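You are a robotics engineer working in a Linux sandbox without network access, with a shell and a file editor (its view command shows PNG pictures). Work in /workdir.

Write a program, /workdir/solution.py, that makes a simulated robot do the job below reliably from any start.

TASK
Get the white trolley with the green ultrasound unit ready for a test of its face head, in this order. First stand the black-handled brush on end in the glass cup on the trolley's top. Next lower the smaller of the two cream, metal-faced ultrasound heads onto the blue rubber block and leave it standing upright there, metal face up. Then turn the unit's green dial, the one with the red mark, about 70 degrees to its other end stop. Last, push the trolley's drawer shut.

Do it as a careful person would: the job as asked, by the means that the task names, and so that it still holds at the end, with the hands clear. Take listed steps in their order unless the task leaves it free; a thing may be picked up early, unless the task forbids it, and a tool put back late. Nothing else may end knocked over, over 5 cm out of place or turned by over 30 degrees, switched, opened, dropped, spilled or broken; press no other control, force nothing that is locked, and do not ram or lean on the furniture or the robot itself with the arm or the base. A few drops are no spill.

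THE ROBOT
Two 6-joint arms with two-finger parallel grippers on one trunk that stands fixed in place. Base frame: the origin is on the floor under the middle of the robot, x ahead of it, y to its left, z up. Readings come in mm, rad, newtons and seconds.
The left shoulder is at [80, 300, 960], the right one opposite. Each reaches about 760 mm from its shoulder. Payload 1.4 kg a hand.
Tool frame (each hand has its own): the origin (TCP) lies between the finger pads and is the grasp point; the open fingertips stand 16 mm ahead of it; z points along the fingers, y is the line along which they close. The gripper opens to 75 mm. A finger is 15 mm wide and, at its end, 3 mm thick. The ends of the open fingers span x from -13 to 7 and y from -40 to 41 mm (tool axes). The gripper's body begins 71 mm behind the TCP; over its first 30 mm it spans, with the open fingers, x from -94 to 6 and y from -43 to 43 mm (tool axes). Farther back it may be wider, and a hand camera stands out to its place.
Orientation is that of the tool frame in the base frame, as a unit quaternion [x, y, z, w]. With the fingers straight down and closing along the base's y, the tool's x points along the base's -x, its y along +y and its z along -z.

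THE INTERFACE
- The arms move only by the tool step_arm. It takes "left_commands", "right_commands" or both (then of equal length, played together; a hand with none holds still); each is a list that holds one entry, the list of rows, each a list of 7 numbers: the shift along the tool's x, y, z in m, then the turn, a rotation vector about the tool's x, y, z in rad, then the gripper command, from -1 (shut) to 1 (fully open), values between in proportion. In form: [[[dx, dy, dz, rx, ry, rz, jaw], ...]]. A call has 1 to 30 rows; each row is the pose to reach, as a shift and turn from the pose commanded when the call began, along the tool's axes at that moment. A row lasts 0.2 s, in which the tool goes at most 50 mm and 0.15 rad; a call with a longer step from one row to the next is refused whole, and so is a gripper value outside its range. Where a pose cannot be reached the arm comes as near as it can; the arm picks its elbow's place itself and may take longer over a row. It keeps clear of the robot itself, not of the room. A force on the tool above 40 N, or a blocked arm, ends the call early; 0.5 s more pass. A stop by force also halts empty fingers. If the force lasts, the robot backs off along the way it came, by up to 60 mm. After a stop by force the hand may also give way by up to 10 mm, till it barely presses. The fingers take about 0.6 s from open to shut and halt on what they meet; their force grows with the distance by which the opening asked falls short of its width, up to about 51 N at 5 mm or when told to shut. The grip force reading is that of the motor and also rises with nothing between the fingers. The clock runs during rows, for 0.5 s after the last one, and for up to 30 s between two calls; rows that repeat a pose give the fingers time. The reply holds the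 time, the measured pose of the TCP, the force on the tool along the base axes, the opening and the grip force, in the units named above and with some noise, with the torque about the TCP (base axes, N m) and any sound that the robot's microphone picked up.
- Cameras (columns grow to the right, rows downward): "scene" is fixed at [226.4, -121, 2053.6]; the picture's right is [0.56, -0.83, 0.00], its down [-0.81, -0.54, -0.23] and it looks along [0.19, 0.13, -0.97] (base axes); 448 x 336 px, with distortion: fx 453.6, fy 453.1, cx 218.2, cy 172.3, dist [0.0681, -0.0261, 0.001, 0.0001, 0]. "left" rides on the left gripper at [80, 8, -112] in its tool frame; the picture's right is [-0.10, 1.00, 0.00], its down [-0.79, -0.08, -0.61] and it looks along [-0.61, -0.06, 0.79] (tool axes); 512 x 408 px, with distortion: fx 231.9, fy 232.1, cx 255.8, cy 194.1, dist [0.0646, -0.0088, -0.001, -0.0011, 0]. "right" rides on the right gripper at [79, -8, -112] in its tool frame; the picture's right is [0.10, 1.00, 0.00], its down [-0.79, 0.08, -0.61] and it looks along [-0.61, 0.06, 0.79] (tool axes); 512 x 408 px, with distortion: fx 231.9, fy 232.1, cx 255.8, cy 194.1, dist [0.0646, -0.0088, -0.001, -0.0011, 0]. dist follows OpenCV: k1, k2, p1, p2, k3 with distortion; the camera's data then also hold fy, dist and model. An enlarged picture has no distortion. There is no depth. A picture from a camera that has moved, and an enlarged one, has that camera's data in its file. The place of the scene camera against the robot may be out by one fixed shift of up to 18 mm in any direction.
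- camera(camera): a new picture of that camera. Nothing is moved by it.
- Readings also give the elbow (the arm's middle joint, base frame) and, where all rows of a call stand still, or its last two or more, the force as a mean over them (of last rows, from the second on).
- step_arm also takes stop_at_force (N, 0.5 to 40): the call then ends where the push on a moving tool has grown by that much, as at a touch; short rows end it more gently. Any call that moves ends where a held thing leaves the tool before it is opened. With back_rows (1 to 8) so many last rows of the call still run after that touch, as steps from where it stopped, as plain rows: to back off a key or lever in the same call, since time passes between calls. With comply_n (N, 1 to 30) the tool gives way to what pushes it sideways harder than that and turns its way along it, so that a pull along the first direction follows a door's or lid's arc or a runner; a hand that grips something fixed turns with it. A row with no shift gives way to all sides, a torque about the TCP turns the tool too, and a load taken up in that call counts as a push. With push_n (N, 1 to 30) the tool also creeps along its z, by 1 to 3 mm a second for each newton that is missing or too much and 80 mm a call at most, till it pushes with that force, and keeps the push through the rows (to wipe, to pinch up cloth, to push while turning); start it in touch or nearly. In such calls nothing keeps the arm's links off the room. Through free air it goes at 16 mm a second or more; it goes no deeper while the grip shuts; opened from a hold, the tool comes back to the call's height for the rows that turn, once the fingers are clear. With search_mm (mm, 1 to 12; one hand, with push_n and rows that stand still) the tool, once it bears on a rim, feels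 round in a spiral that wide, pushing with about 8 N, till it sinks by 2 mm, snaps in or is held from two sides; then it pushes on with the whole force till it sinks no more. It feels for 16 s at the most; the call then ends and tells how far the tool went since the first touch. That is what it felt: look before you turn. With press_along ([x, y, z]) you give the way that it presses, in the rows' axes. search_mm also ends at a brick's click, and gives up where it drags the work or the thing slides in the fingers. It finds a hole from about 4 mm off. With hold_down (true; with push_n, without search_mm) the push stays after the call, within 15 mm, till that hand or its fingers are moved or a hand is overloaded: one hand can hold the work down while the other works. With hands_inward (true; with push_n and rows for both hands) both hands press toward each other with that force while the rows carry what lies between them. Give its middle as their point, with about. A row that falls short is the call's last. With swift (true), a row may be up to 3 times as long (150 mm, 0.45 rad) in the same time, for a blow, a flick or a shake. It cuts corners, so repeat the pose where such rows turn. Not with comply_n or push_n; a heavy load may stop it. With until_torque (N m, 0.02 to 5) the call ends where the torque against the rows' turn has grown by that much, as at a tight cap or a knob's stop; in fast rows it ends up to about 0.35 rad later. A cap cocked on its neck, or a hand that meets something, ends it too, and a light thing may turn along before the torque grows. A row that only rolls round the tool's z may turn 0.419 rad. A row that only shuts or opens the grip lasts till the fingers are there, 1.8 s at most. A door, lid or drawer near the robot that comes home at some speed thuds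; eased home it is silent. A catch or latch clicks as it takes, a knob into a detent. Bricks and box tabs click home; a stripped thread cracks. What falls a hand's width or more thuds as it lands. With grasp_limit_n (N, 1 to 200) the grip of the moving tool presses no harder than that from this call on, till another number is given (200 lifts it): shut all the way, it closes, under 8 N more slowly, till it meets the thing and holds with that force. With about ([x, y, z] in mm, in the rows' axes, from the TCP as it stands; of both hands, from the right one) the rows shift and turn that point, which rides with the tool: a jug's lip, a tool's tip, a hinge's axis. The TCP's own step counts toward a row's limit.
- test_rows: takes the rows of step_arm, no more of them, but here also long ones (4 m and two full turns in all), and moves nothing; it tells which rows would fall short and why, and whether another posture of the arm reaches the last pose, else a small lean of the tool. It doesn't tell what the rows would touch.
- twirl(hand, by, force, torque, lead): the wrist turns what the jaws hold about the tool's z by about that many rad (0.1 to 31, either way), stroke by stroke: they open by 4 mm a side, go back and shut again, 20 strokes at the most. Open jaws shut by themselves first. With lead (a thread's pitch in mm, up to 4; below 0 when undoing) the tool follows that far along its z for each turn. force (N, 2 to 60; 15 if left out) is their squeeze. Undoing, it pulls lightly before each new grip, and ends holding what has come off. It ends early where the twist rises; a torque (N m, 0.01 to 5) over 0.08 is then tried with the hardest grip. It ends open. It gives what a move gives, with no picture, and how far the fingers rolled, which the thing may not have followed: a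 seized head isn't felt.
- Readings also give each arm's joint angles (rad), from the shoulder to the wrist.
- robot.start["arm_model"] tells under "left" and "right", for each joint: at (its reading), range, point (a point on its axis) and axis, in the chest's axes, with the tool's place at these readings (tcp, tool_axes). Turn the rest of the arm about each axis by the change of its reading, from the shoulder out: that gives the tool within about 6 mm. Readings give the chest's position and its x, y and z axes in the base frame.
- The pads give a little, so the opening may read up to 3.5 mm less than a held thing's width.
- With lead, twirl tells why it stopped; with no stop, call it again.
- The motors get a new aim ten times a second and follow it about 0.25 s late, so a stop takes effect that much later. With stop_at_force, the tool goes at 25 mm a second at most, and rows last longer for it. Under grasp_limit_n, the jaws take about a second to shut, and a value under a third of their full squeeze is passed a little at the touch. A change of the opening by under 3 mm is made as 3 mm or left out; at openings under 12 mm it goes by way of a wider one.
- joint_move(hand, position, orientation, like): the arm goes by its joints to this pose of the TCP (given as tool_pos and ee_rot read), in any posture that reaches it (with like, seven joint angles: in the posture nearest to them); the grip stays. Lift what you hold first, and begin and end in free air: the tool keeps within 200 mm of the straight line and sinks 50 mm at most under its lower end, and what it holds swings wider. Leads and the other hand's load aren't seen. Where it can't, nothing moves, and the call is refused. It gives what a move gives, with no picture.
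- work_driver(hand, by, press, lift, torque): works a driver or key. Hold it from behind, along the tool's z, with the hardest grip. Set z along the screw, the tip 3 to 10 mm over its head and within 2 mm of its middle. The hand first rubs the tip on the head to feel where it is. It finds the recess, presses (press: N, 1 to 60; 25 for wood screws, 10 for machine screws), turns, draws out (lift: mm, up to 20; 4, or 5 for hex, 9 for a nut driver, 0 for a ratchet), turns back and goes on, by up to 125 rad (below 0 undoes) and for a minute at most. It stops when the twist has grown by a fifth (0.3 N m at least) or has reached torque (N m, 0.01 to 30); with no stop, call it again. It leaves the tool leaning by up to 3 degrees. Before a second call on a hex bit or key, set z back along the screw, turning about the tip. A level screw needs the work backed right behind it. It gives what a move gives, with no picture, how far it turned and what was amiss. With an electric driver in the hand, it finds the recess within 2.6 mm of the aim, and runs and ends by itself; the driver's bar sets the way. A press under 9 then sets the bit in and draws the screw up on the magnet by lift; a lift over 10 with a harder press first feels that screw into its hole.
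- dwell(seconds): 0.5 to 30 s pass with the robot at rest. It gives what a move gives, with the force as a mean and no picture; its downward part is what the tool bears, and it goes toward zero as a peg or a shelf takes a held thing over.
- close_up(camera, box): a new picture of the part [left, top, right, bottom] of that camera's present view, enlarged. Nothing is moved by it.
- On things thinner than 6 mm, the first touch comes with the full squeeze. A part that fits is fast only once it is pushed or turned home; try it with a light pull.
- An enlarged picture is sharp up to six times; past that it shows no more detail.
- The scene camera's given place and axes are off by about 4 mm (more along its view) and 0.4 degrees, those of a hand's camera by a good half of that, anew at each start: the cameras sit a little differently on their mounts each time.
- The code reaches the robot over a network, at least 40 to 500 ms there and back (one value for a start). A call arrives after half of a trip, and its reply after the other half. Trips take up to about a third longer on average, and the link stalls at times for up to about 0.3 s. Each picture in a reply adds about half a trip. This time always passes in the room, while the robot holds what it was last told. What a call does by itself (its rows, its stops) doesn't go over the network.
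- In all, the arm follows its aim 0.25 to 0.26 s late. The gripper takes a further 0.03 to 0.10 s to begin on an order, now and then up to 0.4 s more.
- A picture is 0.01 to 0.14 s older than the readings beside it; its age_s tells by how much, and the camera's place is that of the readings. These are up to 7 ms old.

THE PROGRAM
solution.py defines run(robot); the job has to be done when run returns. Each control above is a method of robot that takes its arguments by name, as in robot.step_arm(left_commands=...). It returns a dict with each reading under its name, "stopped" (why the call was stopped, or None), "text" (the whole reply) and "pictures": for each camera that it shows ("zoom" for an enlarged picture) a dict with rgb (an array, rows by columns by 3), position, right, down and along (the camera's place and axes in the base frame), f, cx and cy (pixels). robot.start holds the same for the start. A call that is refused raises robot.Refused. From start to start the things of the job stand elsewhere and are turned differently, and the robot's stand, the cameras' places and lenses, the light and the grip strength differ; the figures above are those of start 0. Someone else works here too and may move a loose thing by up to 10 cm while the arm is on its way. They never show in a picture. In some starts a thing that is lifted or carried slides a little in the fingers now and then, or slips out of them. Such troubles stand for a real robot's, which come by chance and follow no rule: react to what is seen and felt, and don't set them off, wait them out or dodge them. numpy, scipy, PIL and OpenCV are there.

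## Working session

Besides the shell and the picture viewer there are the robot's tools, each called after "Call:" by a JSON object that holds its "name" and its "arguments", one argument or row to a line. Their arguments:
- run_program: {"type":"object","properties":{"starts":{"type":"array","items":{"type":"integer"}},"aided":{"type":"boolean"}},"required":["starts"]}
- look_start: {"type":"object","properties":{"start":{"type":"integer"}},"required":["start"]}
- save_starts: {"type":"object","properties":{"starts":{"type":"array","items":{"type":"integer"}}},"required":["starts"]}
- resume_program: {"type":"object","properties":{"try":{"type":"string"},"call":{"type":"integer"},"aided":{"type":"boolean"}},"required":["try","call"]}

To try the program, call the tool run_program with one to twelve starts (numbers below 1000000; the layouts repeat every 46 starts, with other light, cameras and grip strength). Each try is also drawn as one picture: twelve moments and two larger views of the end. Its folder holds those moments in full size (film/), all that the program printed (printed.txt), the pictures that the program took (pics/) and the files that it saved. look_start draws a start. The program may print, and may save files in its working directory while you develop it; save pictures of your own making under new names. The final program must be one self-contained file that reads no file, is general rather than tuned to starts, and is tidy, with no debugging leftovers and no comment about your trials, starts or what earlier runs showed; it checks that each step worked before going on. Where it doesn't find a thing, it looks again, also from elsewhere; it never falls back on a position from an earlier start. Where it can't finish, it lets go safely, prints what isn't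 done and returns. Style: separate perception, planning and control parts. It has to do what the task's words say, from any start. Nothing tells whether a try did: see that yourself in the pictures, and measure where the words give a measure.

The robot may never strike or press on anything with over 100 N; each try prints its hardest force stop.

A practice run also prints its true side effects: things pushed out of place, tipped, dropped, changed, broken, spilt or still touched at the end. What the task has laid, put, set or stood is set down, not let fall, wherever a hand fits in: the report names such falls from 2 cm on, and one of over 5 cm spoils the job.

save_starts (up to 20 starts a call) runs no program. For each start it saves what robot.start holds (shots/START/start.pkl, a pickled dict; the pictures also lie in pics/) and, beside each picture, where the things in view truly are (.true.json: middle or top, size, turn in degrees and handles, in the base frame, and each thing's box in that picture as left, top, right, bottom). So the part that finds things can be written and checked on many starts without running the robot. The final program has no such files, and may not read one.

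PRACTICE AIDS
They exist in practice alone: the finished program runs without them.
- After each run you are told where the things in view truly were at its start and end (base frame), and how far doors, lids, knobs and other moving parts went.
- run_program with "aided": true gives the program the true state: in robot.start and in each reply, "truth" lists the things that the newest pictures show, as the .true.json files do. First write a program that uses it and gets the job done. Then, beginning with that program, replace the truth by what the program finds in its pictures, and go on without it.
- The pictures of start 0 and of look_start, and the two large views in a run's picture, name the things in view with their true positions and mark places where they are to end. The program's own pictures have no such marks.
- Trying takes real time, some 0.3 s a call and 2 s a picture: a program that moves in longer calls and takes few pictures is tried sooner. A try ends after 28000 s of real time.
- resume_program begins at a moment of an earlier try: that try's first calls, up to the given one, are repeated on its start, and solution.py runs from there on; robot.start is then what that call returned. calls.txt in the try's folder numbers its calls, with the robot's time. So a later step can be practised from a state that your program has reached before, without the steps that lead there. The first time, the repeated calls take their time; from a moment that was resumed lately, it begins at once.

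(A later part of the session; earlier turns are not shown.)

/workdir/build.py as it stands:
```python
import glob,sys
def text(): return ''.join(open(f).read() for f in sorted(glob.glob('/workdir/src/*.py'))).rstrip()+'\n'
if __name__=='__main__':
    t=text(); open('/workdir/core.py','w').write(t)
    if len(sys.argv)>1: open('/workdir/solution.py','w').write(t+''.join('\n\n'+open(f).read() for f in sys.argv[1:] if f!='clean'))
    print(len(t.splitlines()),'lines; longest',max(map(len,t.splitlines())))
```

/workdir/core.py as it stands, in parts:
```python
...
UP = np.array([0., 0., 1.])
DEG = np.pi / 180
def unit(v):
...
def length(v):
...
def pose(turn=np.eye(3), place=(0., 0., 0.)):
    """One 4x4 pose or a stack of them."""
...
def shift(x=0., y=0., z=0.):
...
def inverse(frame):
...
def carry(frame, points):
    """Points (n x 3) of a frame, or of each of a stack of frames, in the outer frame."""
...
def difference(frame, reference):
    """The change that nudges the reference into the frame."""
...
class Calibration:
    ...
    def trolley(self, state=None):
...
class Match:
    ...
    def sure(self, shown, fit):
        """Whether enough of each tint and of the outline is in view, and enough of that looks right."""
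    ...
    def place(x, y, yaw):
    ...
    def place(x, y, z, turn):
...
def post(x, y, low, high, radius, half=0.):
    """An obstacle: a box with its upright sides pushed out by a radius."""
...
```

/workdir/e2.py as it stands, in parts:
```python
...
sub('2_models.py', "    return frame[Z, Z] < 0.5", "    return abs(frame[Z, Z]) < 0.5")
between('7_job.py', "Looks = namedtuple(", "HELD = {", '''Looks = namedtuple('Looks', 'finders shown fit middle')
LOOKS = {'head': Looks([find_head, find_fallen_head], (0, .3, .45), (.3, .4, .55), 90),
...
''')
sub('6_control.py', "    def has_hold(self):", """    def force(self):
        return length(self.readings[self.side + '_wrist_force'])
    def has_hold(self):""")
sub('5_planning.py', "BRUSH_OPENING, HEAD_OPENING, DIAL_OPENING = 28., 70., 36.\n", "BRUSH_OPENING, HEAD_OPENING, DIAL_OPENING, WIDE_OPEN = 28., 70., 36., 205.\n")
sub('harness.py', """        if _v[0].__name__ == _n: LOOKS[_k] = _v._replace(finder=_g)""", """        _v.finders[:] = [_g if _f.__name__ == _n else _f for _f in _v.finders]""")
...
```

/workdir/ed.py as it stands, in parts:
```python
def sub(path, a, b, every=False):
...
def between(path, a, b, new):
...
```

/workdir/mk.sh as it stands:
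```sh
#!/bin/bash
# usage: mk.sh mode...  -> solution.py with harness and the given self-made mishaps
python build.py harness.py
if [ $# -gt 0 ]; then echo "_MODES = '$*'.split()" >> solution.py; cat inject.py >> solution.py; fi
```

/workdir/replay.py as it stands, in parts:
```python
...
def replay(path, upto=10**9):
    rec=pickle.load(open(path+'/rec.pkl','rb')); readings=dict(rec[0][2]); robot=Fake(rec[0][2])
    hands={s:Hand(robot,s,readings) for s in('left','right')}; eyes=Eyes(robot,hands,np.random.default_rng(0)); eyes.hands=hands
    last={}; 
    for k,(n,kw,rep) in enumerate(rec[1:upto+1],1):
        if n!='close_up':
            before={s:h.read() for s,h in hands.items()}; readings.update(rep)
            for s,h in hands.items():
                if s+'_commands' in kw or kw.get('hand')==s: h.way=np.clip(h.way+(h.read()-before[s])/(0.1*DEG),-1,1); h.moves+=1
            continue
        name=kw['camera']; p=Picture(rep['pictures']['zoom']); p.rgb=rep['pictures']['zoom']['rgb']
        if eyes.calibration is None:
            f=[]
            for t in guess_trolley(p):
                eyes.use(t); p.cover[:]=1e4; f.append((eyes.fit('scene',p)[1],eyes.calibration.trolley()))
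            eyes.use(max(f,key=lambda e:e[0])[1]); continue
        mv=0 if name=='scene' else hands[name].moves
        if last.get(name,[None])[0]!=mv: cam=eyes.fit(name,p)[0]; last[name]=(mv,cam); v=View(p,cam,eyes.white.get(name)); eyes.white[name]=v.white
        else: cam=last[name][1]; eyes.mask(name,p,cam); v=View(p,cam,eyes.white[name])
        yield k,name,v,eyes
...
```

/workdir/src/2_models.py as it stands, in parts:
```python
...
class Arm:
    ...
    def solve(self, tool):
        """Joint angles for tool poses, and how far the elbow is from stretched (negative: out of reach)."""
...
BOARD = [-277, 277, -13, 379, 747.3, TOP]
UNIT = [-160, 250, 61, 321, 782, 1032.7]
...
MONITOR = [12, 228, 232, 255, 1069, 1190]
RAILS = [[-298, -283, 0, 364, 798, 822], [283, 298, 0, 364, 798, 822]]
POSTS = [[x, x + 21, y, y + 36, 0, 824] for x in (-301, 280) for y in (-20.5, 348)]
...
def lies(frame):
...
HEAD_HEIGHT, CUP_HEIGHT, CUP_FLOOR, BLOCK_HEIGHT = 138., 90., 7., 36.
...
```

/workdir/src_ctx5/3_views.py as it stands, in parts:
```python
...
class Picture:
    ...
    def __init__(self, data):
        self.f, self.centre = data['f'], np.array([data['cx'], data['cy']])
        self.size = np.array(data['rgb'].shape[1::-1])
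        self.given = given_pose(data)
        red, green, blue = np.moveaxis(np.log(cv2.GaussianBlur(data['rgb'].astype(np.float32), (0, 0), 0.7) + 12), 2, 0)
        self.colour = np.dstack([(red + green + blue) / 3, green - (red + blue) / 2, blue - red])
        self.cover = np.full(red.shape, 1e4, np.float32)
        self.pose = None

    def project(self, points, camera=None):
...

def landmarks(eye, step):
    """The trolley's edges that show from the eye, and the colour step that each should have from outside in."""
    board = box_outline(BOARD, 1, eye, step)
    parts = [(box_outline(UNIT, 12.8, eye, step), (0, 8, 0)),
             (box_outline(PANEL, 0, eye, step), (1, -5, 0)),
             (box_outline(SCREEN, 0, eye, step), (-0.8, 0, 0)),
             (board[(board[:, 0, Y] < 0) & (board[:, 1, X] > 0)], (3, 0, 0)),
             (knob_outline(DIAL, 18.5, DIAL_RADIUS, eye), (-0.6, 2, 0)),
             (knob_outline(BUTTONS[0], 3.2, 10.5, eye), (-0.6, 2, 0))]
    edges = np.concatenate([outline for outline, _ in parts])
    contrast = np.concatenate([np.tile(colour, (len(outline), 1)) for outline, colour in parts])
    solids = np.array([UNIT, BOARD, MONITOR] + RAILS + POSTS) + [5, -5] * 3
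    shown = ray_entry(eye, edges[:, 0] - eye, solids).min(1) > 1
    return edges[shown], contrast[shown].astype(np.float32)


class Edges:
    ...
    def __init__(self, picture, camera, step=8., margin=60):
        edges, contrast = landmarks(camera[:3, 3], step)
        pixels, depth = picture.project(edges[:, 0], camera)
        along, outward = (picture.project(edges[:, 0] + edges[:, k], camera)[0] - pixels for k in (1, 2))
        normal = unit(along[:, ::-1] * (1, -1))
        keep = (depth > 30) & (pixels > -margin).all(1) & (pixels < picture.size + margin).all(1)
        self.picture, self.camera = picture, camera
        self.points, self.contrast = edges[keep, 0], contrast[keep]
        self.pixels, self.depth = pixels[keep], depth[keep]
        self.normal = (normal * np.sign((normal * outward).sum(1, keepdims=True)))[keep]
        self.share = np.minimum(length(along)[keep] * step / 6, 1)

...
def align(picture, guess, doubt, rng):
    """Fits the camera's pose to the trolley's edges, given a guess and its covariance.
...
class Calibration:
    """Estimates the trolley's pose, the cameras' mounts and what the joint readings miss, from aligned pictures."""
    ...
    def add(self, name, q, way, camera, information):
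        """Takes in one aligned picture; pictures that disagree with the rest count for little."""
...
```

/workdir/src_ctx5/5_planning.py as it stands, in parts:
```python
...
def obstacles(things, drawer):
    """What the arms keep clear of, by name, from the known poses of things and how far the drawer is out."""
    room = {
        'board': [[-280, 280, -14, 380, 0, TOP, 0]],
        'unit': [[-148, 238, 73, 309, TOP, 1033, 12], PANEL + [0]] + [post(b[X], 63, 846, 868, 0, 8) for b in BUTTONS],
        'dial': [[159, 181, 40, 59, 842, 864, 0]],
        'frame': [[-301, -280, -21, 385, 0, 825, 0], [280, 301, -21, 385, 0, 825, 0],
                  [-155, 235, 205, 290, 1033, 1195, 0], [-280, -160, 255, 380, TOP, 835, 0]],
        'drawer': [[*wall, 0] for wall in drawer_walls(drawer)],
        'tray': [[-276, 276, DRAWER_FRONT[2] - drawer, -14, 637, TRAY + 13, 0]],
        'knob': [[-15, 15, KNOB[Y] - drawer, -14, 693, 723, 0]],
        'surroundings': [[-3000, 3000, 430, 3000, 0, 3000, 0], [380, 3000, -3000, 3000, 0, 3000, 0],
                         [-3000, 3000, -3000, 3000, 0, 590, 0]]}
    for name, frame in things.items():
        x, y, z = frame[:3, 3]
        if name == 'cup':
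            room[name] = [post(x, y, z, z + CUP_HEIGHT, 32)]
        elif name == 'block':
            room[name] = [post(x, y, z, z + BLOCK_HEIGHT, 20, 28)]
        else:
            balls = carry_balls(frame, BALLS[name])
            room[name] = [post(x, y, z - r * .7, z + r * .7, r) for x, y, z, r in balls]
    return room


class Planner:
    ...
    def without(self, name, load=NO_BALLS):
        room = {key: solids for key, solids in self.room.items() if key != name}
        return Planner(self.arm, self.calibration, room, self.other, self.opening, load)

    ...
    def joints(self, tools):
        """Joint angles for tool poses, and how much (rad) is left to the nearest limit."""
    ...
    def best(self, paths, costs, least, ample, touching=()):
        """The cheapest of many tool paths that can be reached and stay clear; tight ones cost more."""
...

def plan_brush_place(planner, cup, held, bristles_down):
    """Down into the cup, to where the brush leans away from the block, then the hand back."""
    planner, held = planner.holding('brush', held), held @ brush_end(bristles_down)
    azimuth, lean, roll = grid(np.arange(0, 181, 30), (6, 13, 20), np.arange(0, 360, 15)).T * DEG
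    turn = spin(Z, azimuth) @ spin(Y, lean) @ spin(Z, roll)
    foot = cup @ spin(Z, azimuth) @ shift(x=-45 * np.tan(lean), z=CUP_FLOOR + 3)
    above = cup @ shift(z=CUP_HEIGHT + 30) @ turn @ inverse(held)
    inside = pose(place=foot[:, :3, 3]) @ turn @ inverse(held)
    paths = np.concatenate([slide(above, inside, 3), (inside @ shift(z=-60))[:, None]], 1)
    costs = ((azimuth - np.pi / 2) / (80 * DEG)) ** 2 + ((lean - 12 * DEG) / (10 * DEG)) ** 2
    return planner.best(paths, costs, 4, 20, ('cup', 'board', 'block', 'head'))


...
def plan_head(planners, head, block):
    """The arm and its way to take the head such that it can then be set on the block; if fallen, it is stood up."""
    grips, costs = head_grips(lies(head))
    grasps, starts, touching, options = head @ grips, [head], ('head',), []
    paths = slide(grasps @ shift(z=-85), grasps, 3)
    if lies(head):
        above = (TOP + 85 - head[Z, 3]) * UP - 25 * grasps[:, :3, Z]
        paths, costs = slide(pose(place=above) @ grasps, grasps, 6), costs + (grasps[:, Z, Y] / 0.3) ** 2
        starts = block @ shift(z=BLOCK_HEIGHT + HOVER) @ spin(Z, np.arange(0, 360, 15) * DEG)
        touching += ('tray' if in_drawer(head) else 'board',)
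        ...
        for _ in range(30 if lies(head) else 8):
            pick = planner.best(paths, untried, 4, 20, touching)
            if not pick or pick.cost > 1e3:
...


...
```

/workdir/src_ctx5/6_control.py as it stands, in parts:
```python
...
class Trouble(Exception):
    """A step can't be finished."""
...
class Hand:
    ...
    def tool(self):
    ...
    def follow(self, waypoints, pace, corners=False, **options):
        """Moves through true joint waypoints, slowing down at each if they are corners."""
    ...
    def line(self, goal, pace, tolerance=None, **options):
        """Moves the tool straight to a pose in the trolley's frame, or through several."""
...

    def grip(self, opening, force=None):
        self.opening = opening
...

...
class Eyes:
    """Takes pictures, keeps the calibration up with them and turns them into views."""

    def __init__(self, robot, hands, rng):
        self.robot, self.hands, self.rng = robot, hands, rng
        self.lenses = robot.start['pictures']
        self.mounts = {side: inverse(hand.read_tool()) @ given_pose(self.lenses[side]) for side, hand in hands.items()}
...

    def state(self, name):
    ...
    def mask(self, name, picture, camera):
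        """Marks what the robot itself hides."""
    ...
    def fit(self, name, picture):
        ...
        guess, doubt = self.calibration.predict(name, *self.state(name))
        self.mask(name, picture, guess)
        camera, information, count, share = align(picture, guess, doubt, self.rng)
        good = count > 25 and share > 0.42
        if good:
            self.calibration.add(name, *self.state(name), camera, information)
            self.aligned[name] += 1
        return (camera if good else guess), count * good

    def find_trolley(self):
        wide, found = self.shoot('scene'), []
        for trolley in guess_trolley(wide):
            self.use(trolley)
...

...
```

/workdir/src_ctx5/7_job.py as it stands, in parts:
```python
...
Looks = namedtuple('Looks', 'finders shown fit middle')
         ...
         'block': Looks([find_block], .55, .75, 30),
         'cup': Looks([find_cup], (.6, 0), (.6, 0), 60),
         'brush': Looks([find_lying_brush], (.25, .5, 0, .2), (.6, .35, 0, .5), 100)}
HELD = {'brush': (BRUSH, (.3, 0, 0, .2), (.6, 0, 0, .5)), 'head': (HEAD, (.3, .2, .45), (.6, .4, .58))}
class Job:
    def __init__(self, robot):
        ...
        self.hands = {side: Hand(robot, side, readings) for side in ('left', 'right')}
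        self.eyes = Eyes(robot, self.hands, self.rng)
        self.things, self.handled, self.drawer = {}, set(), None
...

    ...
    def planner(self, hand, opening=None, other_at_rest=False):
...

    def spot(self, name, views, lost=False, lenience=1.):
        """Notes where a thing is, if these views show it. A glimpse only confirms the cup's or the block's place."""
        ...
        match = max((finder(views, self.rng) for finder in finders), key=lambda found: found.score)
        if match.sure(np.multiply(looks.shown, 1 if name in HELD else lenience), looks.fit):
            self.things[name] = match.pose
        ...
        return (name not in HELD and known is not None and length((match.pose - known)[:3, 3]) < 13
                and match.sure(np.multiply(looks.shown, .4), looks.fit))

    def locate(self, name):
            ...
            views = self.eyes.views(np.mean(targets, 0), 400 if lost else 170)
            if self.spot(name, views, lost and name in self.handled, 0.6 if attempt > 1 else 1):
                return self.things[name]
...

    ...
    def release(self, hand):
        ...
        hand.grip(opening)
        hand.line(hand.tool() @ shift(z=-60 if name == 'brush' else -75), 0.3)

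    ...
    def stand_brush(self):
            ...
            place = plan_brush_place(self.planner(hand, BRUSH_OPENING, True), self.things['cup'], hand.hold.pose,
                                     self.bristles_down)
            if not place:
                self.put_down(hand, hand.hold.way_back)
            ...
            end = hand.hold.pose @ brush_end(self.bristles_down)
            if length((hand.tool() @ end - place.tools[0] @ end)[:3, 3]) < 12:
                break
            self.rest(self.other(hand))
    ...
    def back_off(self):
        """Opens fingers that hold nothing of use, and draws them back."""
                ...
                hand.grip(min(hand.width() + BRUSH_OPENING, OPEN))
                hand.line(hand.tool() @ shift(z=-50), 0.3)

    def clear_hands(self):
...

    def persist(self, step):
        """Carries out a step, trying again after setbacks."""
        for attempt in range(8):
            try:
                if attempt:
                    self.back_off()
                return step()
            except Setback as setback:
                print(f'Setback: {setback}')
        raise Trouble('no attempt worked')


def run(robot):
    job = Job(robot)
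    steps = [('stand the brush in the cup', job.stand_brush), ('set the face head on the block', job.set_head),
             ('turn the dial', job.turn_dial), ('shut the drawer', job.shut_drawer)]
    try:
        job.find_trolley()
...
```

```bash
cd /workdir && python - <<'E'
from ed import *
sub('3_views.py',"""        self.pose = None
""","""        self.pose, self.screens = None, np.zeros((0, 6))
""")
sub('3_views.py',"def landmarks(eye, step):","def landmarks(eye, step, screens):")
sub('3_views.py',"""    solids = np.array([UNIT, BOARD, MONITOR] + RAILS + POSTS) + [5, -5] * 3
""","""    solids = np.r_[np.array([UNIT, BOARD, MONITOR] + RAILS + POSTS) + [5, -5] * 3, screens]
""")
sub('3_views.py',"landmarks(camera[:3, 3], step)","landmarks(camera[:3, 3], step, picture.screens)")
sub('6_control.py',"""    def __init__(self, robot, hands, rng):
        self.robot, self.hands, self.rng = robot, hands, rng
""","""    def __init__(self, robot, hands, screens, rng):
        self.robot, self.hands, self.screens, self.rng = robot, hands, screens, rng
""")
between('6_control.py',"""        self.mask(name, picture, guess)
        camera, information""","    def find_trolley","""        self.mask(name, picture, guess)
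        picture.screens = self.screens() + (-6, 6, -6, 6, 0, 3)
        for slack, least in ((0, 0.42), (25, 0.5)):
            camera, information, count, share = align(picture, guess, doubt + slack * Calibration.NOISE, self.rng)
            if count > 25 and share > least:
                self.calibration.add(name, *self.state(name), camera, information)
                self.aligned[name] += 1
                return camera, count
        return guess, 0

""")
sub('7_job.py',"Eyes(robot, self.hands, self.rng)","Eyes(robot, self.hands, self.screens, self.rng)")
sub('replay.py',"eyes=Eyes(robot,hands,np.random.default_rng(0)); eyes.hands=hands","""S={}
    def screens():
        b=[post(*p[:2],p[2]-h/2,p[2]+h/2,0,r)[:6] for p,r,h in S.get('t',{}).values()]
        return np.reshape(b,(-1,6))
    def note(rep):
        for t in rep.get('truth') or []:
            if t['name']=='white trolley drawer' and 'F' not in S:
                v=-unit(t['axis']); S['F']=pose(np.stack([[v[1],-v[0],0],v,UP],1),np.r_[np.array(t['centre'][:2])+v[:2]*(t['now']-100),0])
        for t in rep.get('truth') or []:
            z={'face ultrasound head':(20,138),'test block':(42,36),'stick cup':(26,90)}.get(t['name'])
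            if z and 'F' in S: S.setdefault('t',{})[t['name']]=(carry(inverse(S['F']),[t['centre']])[0],*z)
    note(rec[0][2]); eyes=Eyes(robot,hands,screens,np.random.default_rng(0)); eyes.hands=hands""")
sub('replay.py',"        if n!='close_up':","        note(rep)\n        if n!='close_up':")
E
python build.py; cat > t22.py <<'E'
import sys,core
from replay import *
np.set_printoptions(precision=1,suppress=True,linewidth=200)
_a=core.align; L=[]
def al(p,g,d,r):
    x=_a(p,g,d,r); e=difference(x[0],g); L.append('n%d f%.2f %s %s'%(x[2],x[3],e[:3]/DEG,e[3:])); return x
core.align=al
for run in sys.argv[1:]:
    n=0;bad=0
    for k,name,v,eyes in replay('runs/'+run):
        n+=len(L)>0
        if len(L)>1 and k>4: print(run,k,name,' | '.join(L))
        L.clear()
    print(run,n)
E
python t22.py 017_start19 > a.txt & python t22.py 014_start16 014_start7 > b.txt; wait; cat a.txt b.txt | sed -e 's/  */ /g'
```

```text
1993 lines; longest 120
017_start19 21 left n24 f0.31 [-0.1 0. 0. ] [-0.5 0.2 0.3] | n47 f0.59 [-0.1 0.6 -0.1] [-3.6 -1.6 -0.8]
017_start19 34 left n12 f0.39 [ 0. -0.1 0. ] [0.1 0.8 0.5] | n11 f0.42 [-0.1 0.2 0.1] [-0.1 1.6 -1.3]
017_start19 36 left n0 f0.00 [0. 0. 0.] [0. 0. 0.] | n0 f0.00 [0. 0. 0.] [0. 0. 0.]
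017_start19 38 right n0 f0.00 [ 0. -0. 0.] [0. 0. 0.] | n36 f0.99 [ 1. -0.7 -0.6] [2.7 0.9 2. ]
017_start19 43 left n18 f0.66 [0. 0.1 0. ] [-0.1 0.7 -0.5] | n18 f0.66 [-0. 0.1 0. ] [-0.1 0.8 -0.5]
017_start19 45 left n0 f0.00 [0. 0. 0.] [0. 0. 0.] | n3 f0.24 [ 0.1 -0. 0.2] [0.1 3.6 0.2]
017_start19 51 left n13 f0.66 [ 0. -0. -0.] [-0. 0.4 0. ] | n13 f0.66 [ 0. 0. -0.1] [-0. 0.9 0. ]
017_start19 53 left n0 f0.00 [0. 0. 0.] [0. 0. 0.] | n0 f0.00 [0. 0. 0.] [0. 0. 0.]
017_start19 59 left n14 f0.70 [ 0. -0. -0.] [-0. 0.8 0. ] | n15 f0.75 [ 0.1 -0. -0.1] [-0. 1.2 0. ]
017_start19 61 left n0 f0.00 [0. 0. 0.] [0. 0. 0.] | n0 f0.00 [0. 0. 0.] [0. 0. 0.]
017_start19 67 left n13 f0.65 [ 0. -0. -0.] [-0. 0.3 -0. ] | n14 f0.70 [ 0. -0. -0.1] [-0. 0.8 0. ]
017_start19 69 left n0 f0.00 [0. 0. 0.] [0. 0. 0.] | n0 f0.00 [0. 0. 0.] [0. 0. 0.]
017_start19 83 left n0 f0.00 [ 0. -0. 0.] [0. 0. 0.] | n11 f0.45 [-0.1 0.2 0.2] [-0.1 3.2 -1.5]
017_start19 88 left n0 f0.00 [0. 0. 0.] [0. 0. 0.] | n0 f0.00 [0. 0. 0.] [0. 0. 0.]
017_start19 90 right n21 f0.61 [ 0.2 -0. 0. ] [0.2 0.2 0.6] | n36 f1.01 [ 0.3 0. -0.3] [0.9 0.7 0.4]
017_start19 101 left n0 f0.02 [ 0. -0. 0.] [0. 0. 0.] | n7 f0.27 [ 0.2 -0. 0.3] [0.1 2.9 0.5]
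017_start19 104 left n0 f0.00 [0. 0. 0.] [0. 0. 0.] | n0 f0.00 [0. 0. 0.] [0. 0. 0.]
017_start19 112 left n0 f0.00 [0. 0. 0.] [-0. 0. -0.] | n29 f0.80 [-0.2 0.5 0.2] [-3.5 0.3 -4.4]
017_start19 115 left n18 f0.59 [0.1 0.1 0.1] [-0.7 0.2 -0.2] | n29 f0.92 [0. 0. 0.2] [-1.6 1.1 -0.1]
017_start19 165 right n45 f0.32 [-0.1 0.1 -0.1] [-0.2 0.1 -0.5] | n117 f0.78 [-0.5 0.7 0.3] [-3.5 4.8 -2.6]
017_start19 189 left n20 f0.22 [ 0. -0.1 0. ] [0.2 0.3 1. ] | n52 f0.57 [ 0.2 -0.2 0. ] [-3.4 2.5 -0.2]
017_start19 48
014_start16 41 left n22 f0.71 [-0.1 -0.1 -0.1] [ 1.8 -0.7 0.5] | n31 f1.00 [-0.3 0.1 -0.2] [ 0.4 -1.9 -2.9]
014_start16 46 left n24 f0.61 [-0. 0. -0.] [1.2 0.4 0.2] | n24 f0.63 [ 0. 0.1 -0.1] [ 1.5 0.6 -0.2]
014_start16 72 right n32 f0.41 [-0.1 0.1 -0. ] [-0.4 -0.9 -1.1] | n42 f0.55 [-0.2 0.4 0.2] [-3.4 0. -1.7]
014_start16 114 left n48 f0.37 [ 0. 0. -0.] [ 0.1 -0.4 0.1] | n70 f0.54 [ 0.3 -0. -0. ] [ 0.4 -0.9 3. ]
014_start16 32
014_start7 21 left n9 f0.65 [-0. 0. -0.] [-0.1 -0.2 -0.1] | n9 f0.68 [-0. 0.1 -0. ] [-0.1 -0.3 -0.2]
014_start7 52 right n18 f0.95 [-0.1 0. 0.1] [-0.6 -0.2 -0.7] | n19 f1.00 [-0.1 0. 0.1] [-0.6 -0.1 -0.8]
014_start7 93 left n18 f0.76 [0. 0. 0.] [-0. 0. 0.] | n18 f0.76 [-0. 0. 0.] [-0.1 0. 0. ]
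014_start7 23
```

```bash
cd /workdir && python - <<'E'
from ed import *
# padding round a standing head
sub('5_planning.py',"""            room[name] = [post(x, y, z - r * .7, z + r * .7, r) for x, y, z, r in balls]
""","""            room[name] = [post(x, y, z - r * .7, z + r * .7, r) for x, y, z, r in balls]
            if name == 'head' and not lies(frame):
                room['head margin'] = [post(x, y, z, z + HEAD_HEIGHT + 3, 30)]
""")
sub('5_planning.py',"for key, solids in self.room.items() if key != name}","for key, solids in self.room.items() if name not in key}")
sub('5_planning.py',"pick = planner.best(paths, untried, 4, 20, touching)","pick = planner.without('margin').best(paths, untried, 4, 20, touching)")
# brush place near the present pose
sub('5_planning.py',"""def plan_brush_place(planner, cup, held, bristles_down):
""","""def plan_brush_place(planner, cup, held, bristles_down, now=None):
""")
sub('5_planning.py',"""    return planner.best(paths, costs, 4, 20, ('cup', 'board', 'block', 'head'))
""","""    if now is not None:
        costs += length(planner.joints(above)[0] - now)
    return planner.best(paths, costs, 4, 20, ('cup', 'board', 'block'))
""")
sub('7_job.py',"""                                     self.bristles_down)
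            if not place:""","""                                     self.bristles_down, hand.joints())
            if not place:""")
sub('7_job.py',"""            if length((hand.tool() @ end - place.tools[0] @ end)[:3, 3]) < 12:
""","""            off = length((hand.tool() @ end - place.tools[0] @ end)[:3, 3])
            if off < 12 and np.abs(hand.joints() - place.joints[0]).max() < 0.4:
""")
# spot
sub('7_job.py',"def spot(self, name, views, lost=False, lenience=1.):","def spot(self, name, views, lost=False, lenience=0.):")
sub('7_job.py',"match.sure(np.multiply(looks.shown, 1 if name in HELD else lenience), looks.fit)","match.sure(np.subtract(looks.shown, 0 if name in HELD else lenience), looks.fit)")
sub('7_job.py',"match.sure(np.multiply(looks.shown, .4), looks.fit))","match.sure(np.subtract(looks.shown, .35), looks.fit))")
sub('7_job.py',"0.6 if attempt > 1 else 1)","0.25 * (attempt > 1))")
sub('7_job.py',"Looks([find_cup], (.6, 0), (.6, 0), 60)","Looks([find_cup], (.6, .25), (.7, 0), 60)")
# tolerant retreat
sub('6_control.py',"""    def grip(self, opening, force=None):""","""    def retreat(self, distance):
        \"\"\"Draws the fingers straight back, by that much or as far as the arm allows.\"\"\"
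        tools = self.tool() @ shift(z=-np.linspace(0, distance, 9))
        q, bend = self.arm.solve(self.calibration.trolley() @ tools)
        able = np.cumprod((bend[1:] > 0) & (np.abs(np.diff(q, axis=0)).max(1) < 0.4), dtype=bool)
        if able.any():
            self.follow(q[1:][able], 0.3)

    def grip(self, opening, force=None):""")
sub('7_job.py',"hand.line(hand.tool() @ shift(z=-60 if name == 'brush' else -75), 0.3)","hand.retreat(60 if name == 'brush' else 75)")
sub('7_job.py',"hand.line(hand.tool() @ shift(z=-50), 0.3)","hand.retreat(50)")
between('7_job.py',"    def persist(self, step):","def run(robot):","""    def persist(self, step):
        \"\"\"Carries out a step, trying again after setbacks; if one comes twice running, from the very start.\"\"\"
        setbacks = []
        for attempt in range(10):
            try:
                if attempt:
                    self.back_off()
                if attempt > 1 and setbacks[-1] == setbacks[-2]:
                    self.clear_hands()
                return step()
            except Setback as setback:
                setbacks.append(str(setback))
                print(f'Setback: {setback}')
        raise Trouble('no attempt worked')


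""")
E
python build.py; cat t13.py; time python t13.py 2>&1 | cut -c1-150
```

```text
2010 lines; longest 120
from t10 import *
def d(m,b):
    if not m: return 'NONE'.ljust(52)
    T=m.pick.tools[-1]
    return '%s c%4.1f tilt%3d lean%3d al%4d clr%3d/%3d at%s'%(m.side[0],m.cost,np.degrees(np.arcsin(-T[:3,2]@b[:3,2])).round(),np.degrees(np.arcsin(abs(T[2,1]))).round(),(inverse(b)@T@shift(z=14))[2,3],m.pick.clearance,m.place.clearance,m.place.tools[-1][:1,3])
if __name__=='__main__':
  for s in (map(int,sys.argv[1:]) if len(sys.argv)>1 else range(46)):
    th,P=setup(s); ps=P(28,th); b=th['brush']; t0=time.time()
    m=plan_brush(ps,b,th['cup'],False); line='%2d %s %.1fs'%(s,d(m,b),time.time()-t0)
    if not m or m.cost>6:
        t0=time.time(); line+=' |bd '+d(plan_brush(ps,b,th['cup'],True),b)+' |sh '+d(plan_brush_shift(ps,b,th['cup']),b)+' %.1fs'%(time.time()-t0)
    print(line,flush=True)
 0 l c 3.8 tilt 40 lean 10 al 126 clr 14/ 14 at[-264.] 0.6s
 1 r c 4.1 tilt 10 lean 25 al 107 clr 28/ 12 at[-237.] 0.4s
 2 r c 2.3 tilt 10 lean 20 al 107 clr 25/ 16 at[-236.] 0.4s
 3 r c 4.8 tilt 10 lean 30 al 107 clr 16/ 19 at[-236.] 0.5s
 4 r c 7.7 tilt 10 lean 30 al 123 clr 10/  9 at[-241.] 0.7s |bd r c 9.5 tilt-10 lean 20 al  51 clr 33/ 11 at[-234.] |sh r c 6.3 tilt  0 lean 15 al  55
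 5 r c 3.7 tilt 10 lean 20 al 123 clr 15/ 11 at[-234.] 0.5s
 6 l c18.3 tilt 30 lean 45 al 125 clr  6/  8 at[-279.] 0.4s |bd r c 9.3 tilt-20 lean 15 al  51 clr 16/ 17 at[-248.] |sh r c 7.1 tilt  0 lean 15 al  55
 7 r c 2.7 tilt 20 lean 10 al 123 clr 13/ 22 at[-243.] 0.8s
 8 r c 2.7 tilt 10 lean 20 al 123 clr 14/ 18 at[-238.] 0.5s
 9 r c 2.4 tilt  0 lean 20 al 123 clr 19/ 14 at[-228.] 0.3s
10 NONE                                                 0.2s |bd r c13.1 tilt  0 lean 25 al  51 clr  6/  7 at[-247.] |sh r c10.6 tilt  0 lean 25 al  5
11 r c 2.9 tilt 20 lean 20 al 123 clr 21/ 17 at[-244.] 0.6s
12 r c 6.1 tilt 10 lean 25 al 123 clr  7/ 13 at[-247.] 0.4s |bd r c15.9 tilt-10 lean 30 al  67 clr  8/  5 at[-264.] |sh r c10.2 tilt  0 lean 25 al 114
13 r c 4.9 tilt  0 lean 25 al 123 clr  9/ 14 at[-222.] 0.2s
14 l c 3.2 tilt 40 lean 10 al 126 clr 16/ 11 at[-274.] 0.6s
15 NONE                                                 0.0s |bd l c11.5 tilt-20 lean 10 al  65 clr 10/  5 at[-255.] |sh NONE                         
16 NONE                                                 0.0s |bd l c11.4 tilt-20 lean 10 al  49 clr 11/  5 at[-276.] |sh NONE                         
17 r c 4.2 tilt  0 lean 25 al 123 clr 17/ 11 at[-234.] 0.5s
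18 r c16.5 tilt  0 lean 45 al 123 clr  5/  5 at[-245.] 0.4s |bd r c 9.4 tilt-10 lean 25 al  51 clr 23/ 19 at[-257.] |sh r c 7.1 tilt  0 lean 20 al  55
19 NONE                                                 0.0s |bd l c18.8 tilt-30 lean 40 al  49 clr  6/ 24 at[-258.] |sh NONE                         
20 l c 5.4 tilt 50 lean  5 al 126 clr  8/ 21 at[-273.] 0.2s
21 r c 3.3 tilt  0 lean 20 al 123 clr 17/ 12 at[-232.] 0.5s
22 r c 4.5 tilt 10 lean 20 al 123 clr 14/  8 at[-246.] 0.3s
23 r c 2.8 tilt 10 lean 20 al 107 clr 27/ 13 at[-242.] 0.5s
24 NONE                                                 0.0s |bd l c13.9 tilt-20 lean 25 al  49 clr  8/ 19 at[-257.] |sh NONE                         
25 r c 4.1 tilt 10 lean 25 al 107 clr 18/ 12 at[-237.] 0.4s
26 r c 2.5 tilt  0 lean 20 al 123 clr 34/ 14 at[-231.] 0.4s
27 r c 2.8 tilt 10 lean 15 al 123 clr 24/ 11 at[-231.] 0.4s
28 r c 4.9 tilt  0 lean 30 al 123 clr 32/ 14 at[-240.] 0.3s
29 r c 4.5 tilt  0 lean 15 al 123 clr 12/  9 at[-235.] 0.7s
30 l c13.1 tilt 30 lean 40 al 125 clr  6/ 12 at[-263.] 0.4s |bd r c 9.0 tilt-10 lean 15 al  51 clr 15/ 11 at[-233.] |sh r c 6.6 tilt  0 lean 15 al  55
31 NONE                                                 0.2s |bd NONE                                                 |sh r c 8.4 tilt 30 lean 15 al 1
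32 r c 4.0 tilt 10 lean 20 al 123 clr 20/ 13 at[-247.] 0.4s
33 l c 3.7 tilt 40 lean 15 al 110 clr 17/ 15 at[-257.] 0.6s
34 r c 8.0 tilt 10 lean 30 al 123 clr  8/  9 at[-241.] 0.5s |bd r c 9.2 tilt-10 lean 15 al  51 clr 29/  9 at[-240.] |sh r c 6.2 tilt  0 lean 15 al  55
35 r c 7.4 tilt  0 lean 25 al 123 clr 15/  9 at[-239.] 0.3s |bd l c 9.1 tilt-40 lean  5 al  64 clr 25/ 13 at[-272.] |sh r c 8.0 tilt-15 lean 15 al  53
36 r c 4.5 tilt  0 lean 25 al 123 clr 11/ 14 at[-232.] 0.2s
37 r c 4.3 tilt 10 lean 20 al 123 clr 14/ 10 at[-243.] 0.3s
38 r c 2.5 tilt  0 lean 20 al 123 clr 18/ 14 at[-224.] 0.4s
39 l c 9.2 tilt 30 lean 30 al 125 clr  6/ 10 at[-284.] 0.4s |bd r c10.2 tilt  0 lean 25 al  51 clr 12/ 14 at[-222.] |sh r c 8.0 tilt  0 lean 25 al  85
40 r c 4.6 tilt 20 lean 20 al 123 clr 12/ 19 at[-234.] 0.7s
41 r c 3.8 tilt 10 lean 20 al 123 clr 29/ 16 at[-247.] 0.4s
42 r c 5.4 tilt 10 lean 20 al 123 clr 10/ 10 at[-237.] 0.6s
43 r c 4.4 tilt  0 lean 25 al 123 clr 11/ 14 at[-234.] 0.3s
44 r c11.9 tilt  0 lean 45 al 107 clr 25/ 15 at[-240.] 0.1s |bd NONE                                                 |sh r c 8.8 tilt-15 lean 15 al  5
45 r c 2.4 tilt  0 lean 20 al 123 clr 19/ 14 at[-239.] 0.3s
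real	1m11.515s
user	1m3.919s
sys	0m6.818s
```

```bash
cd /workdir && ./mk.sh
```

```text
2010 lines; longest 120
```

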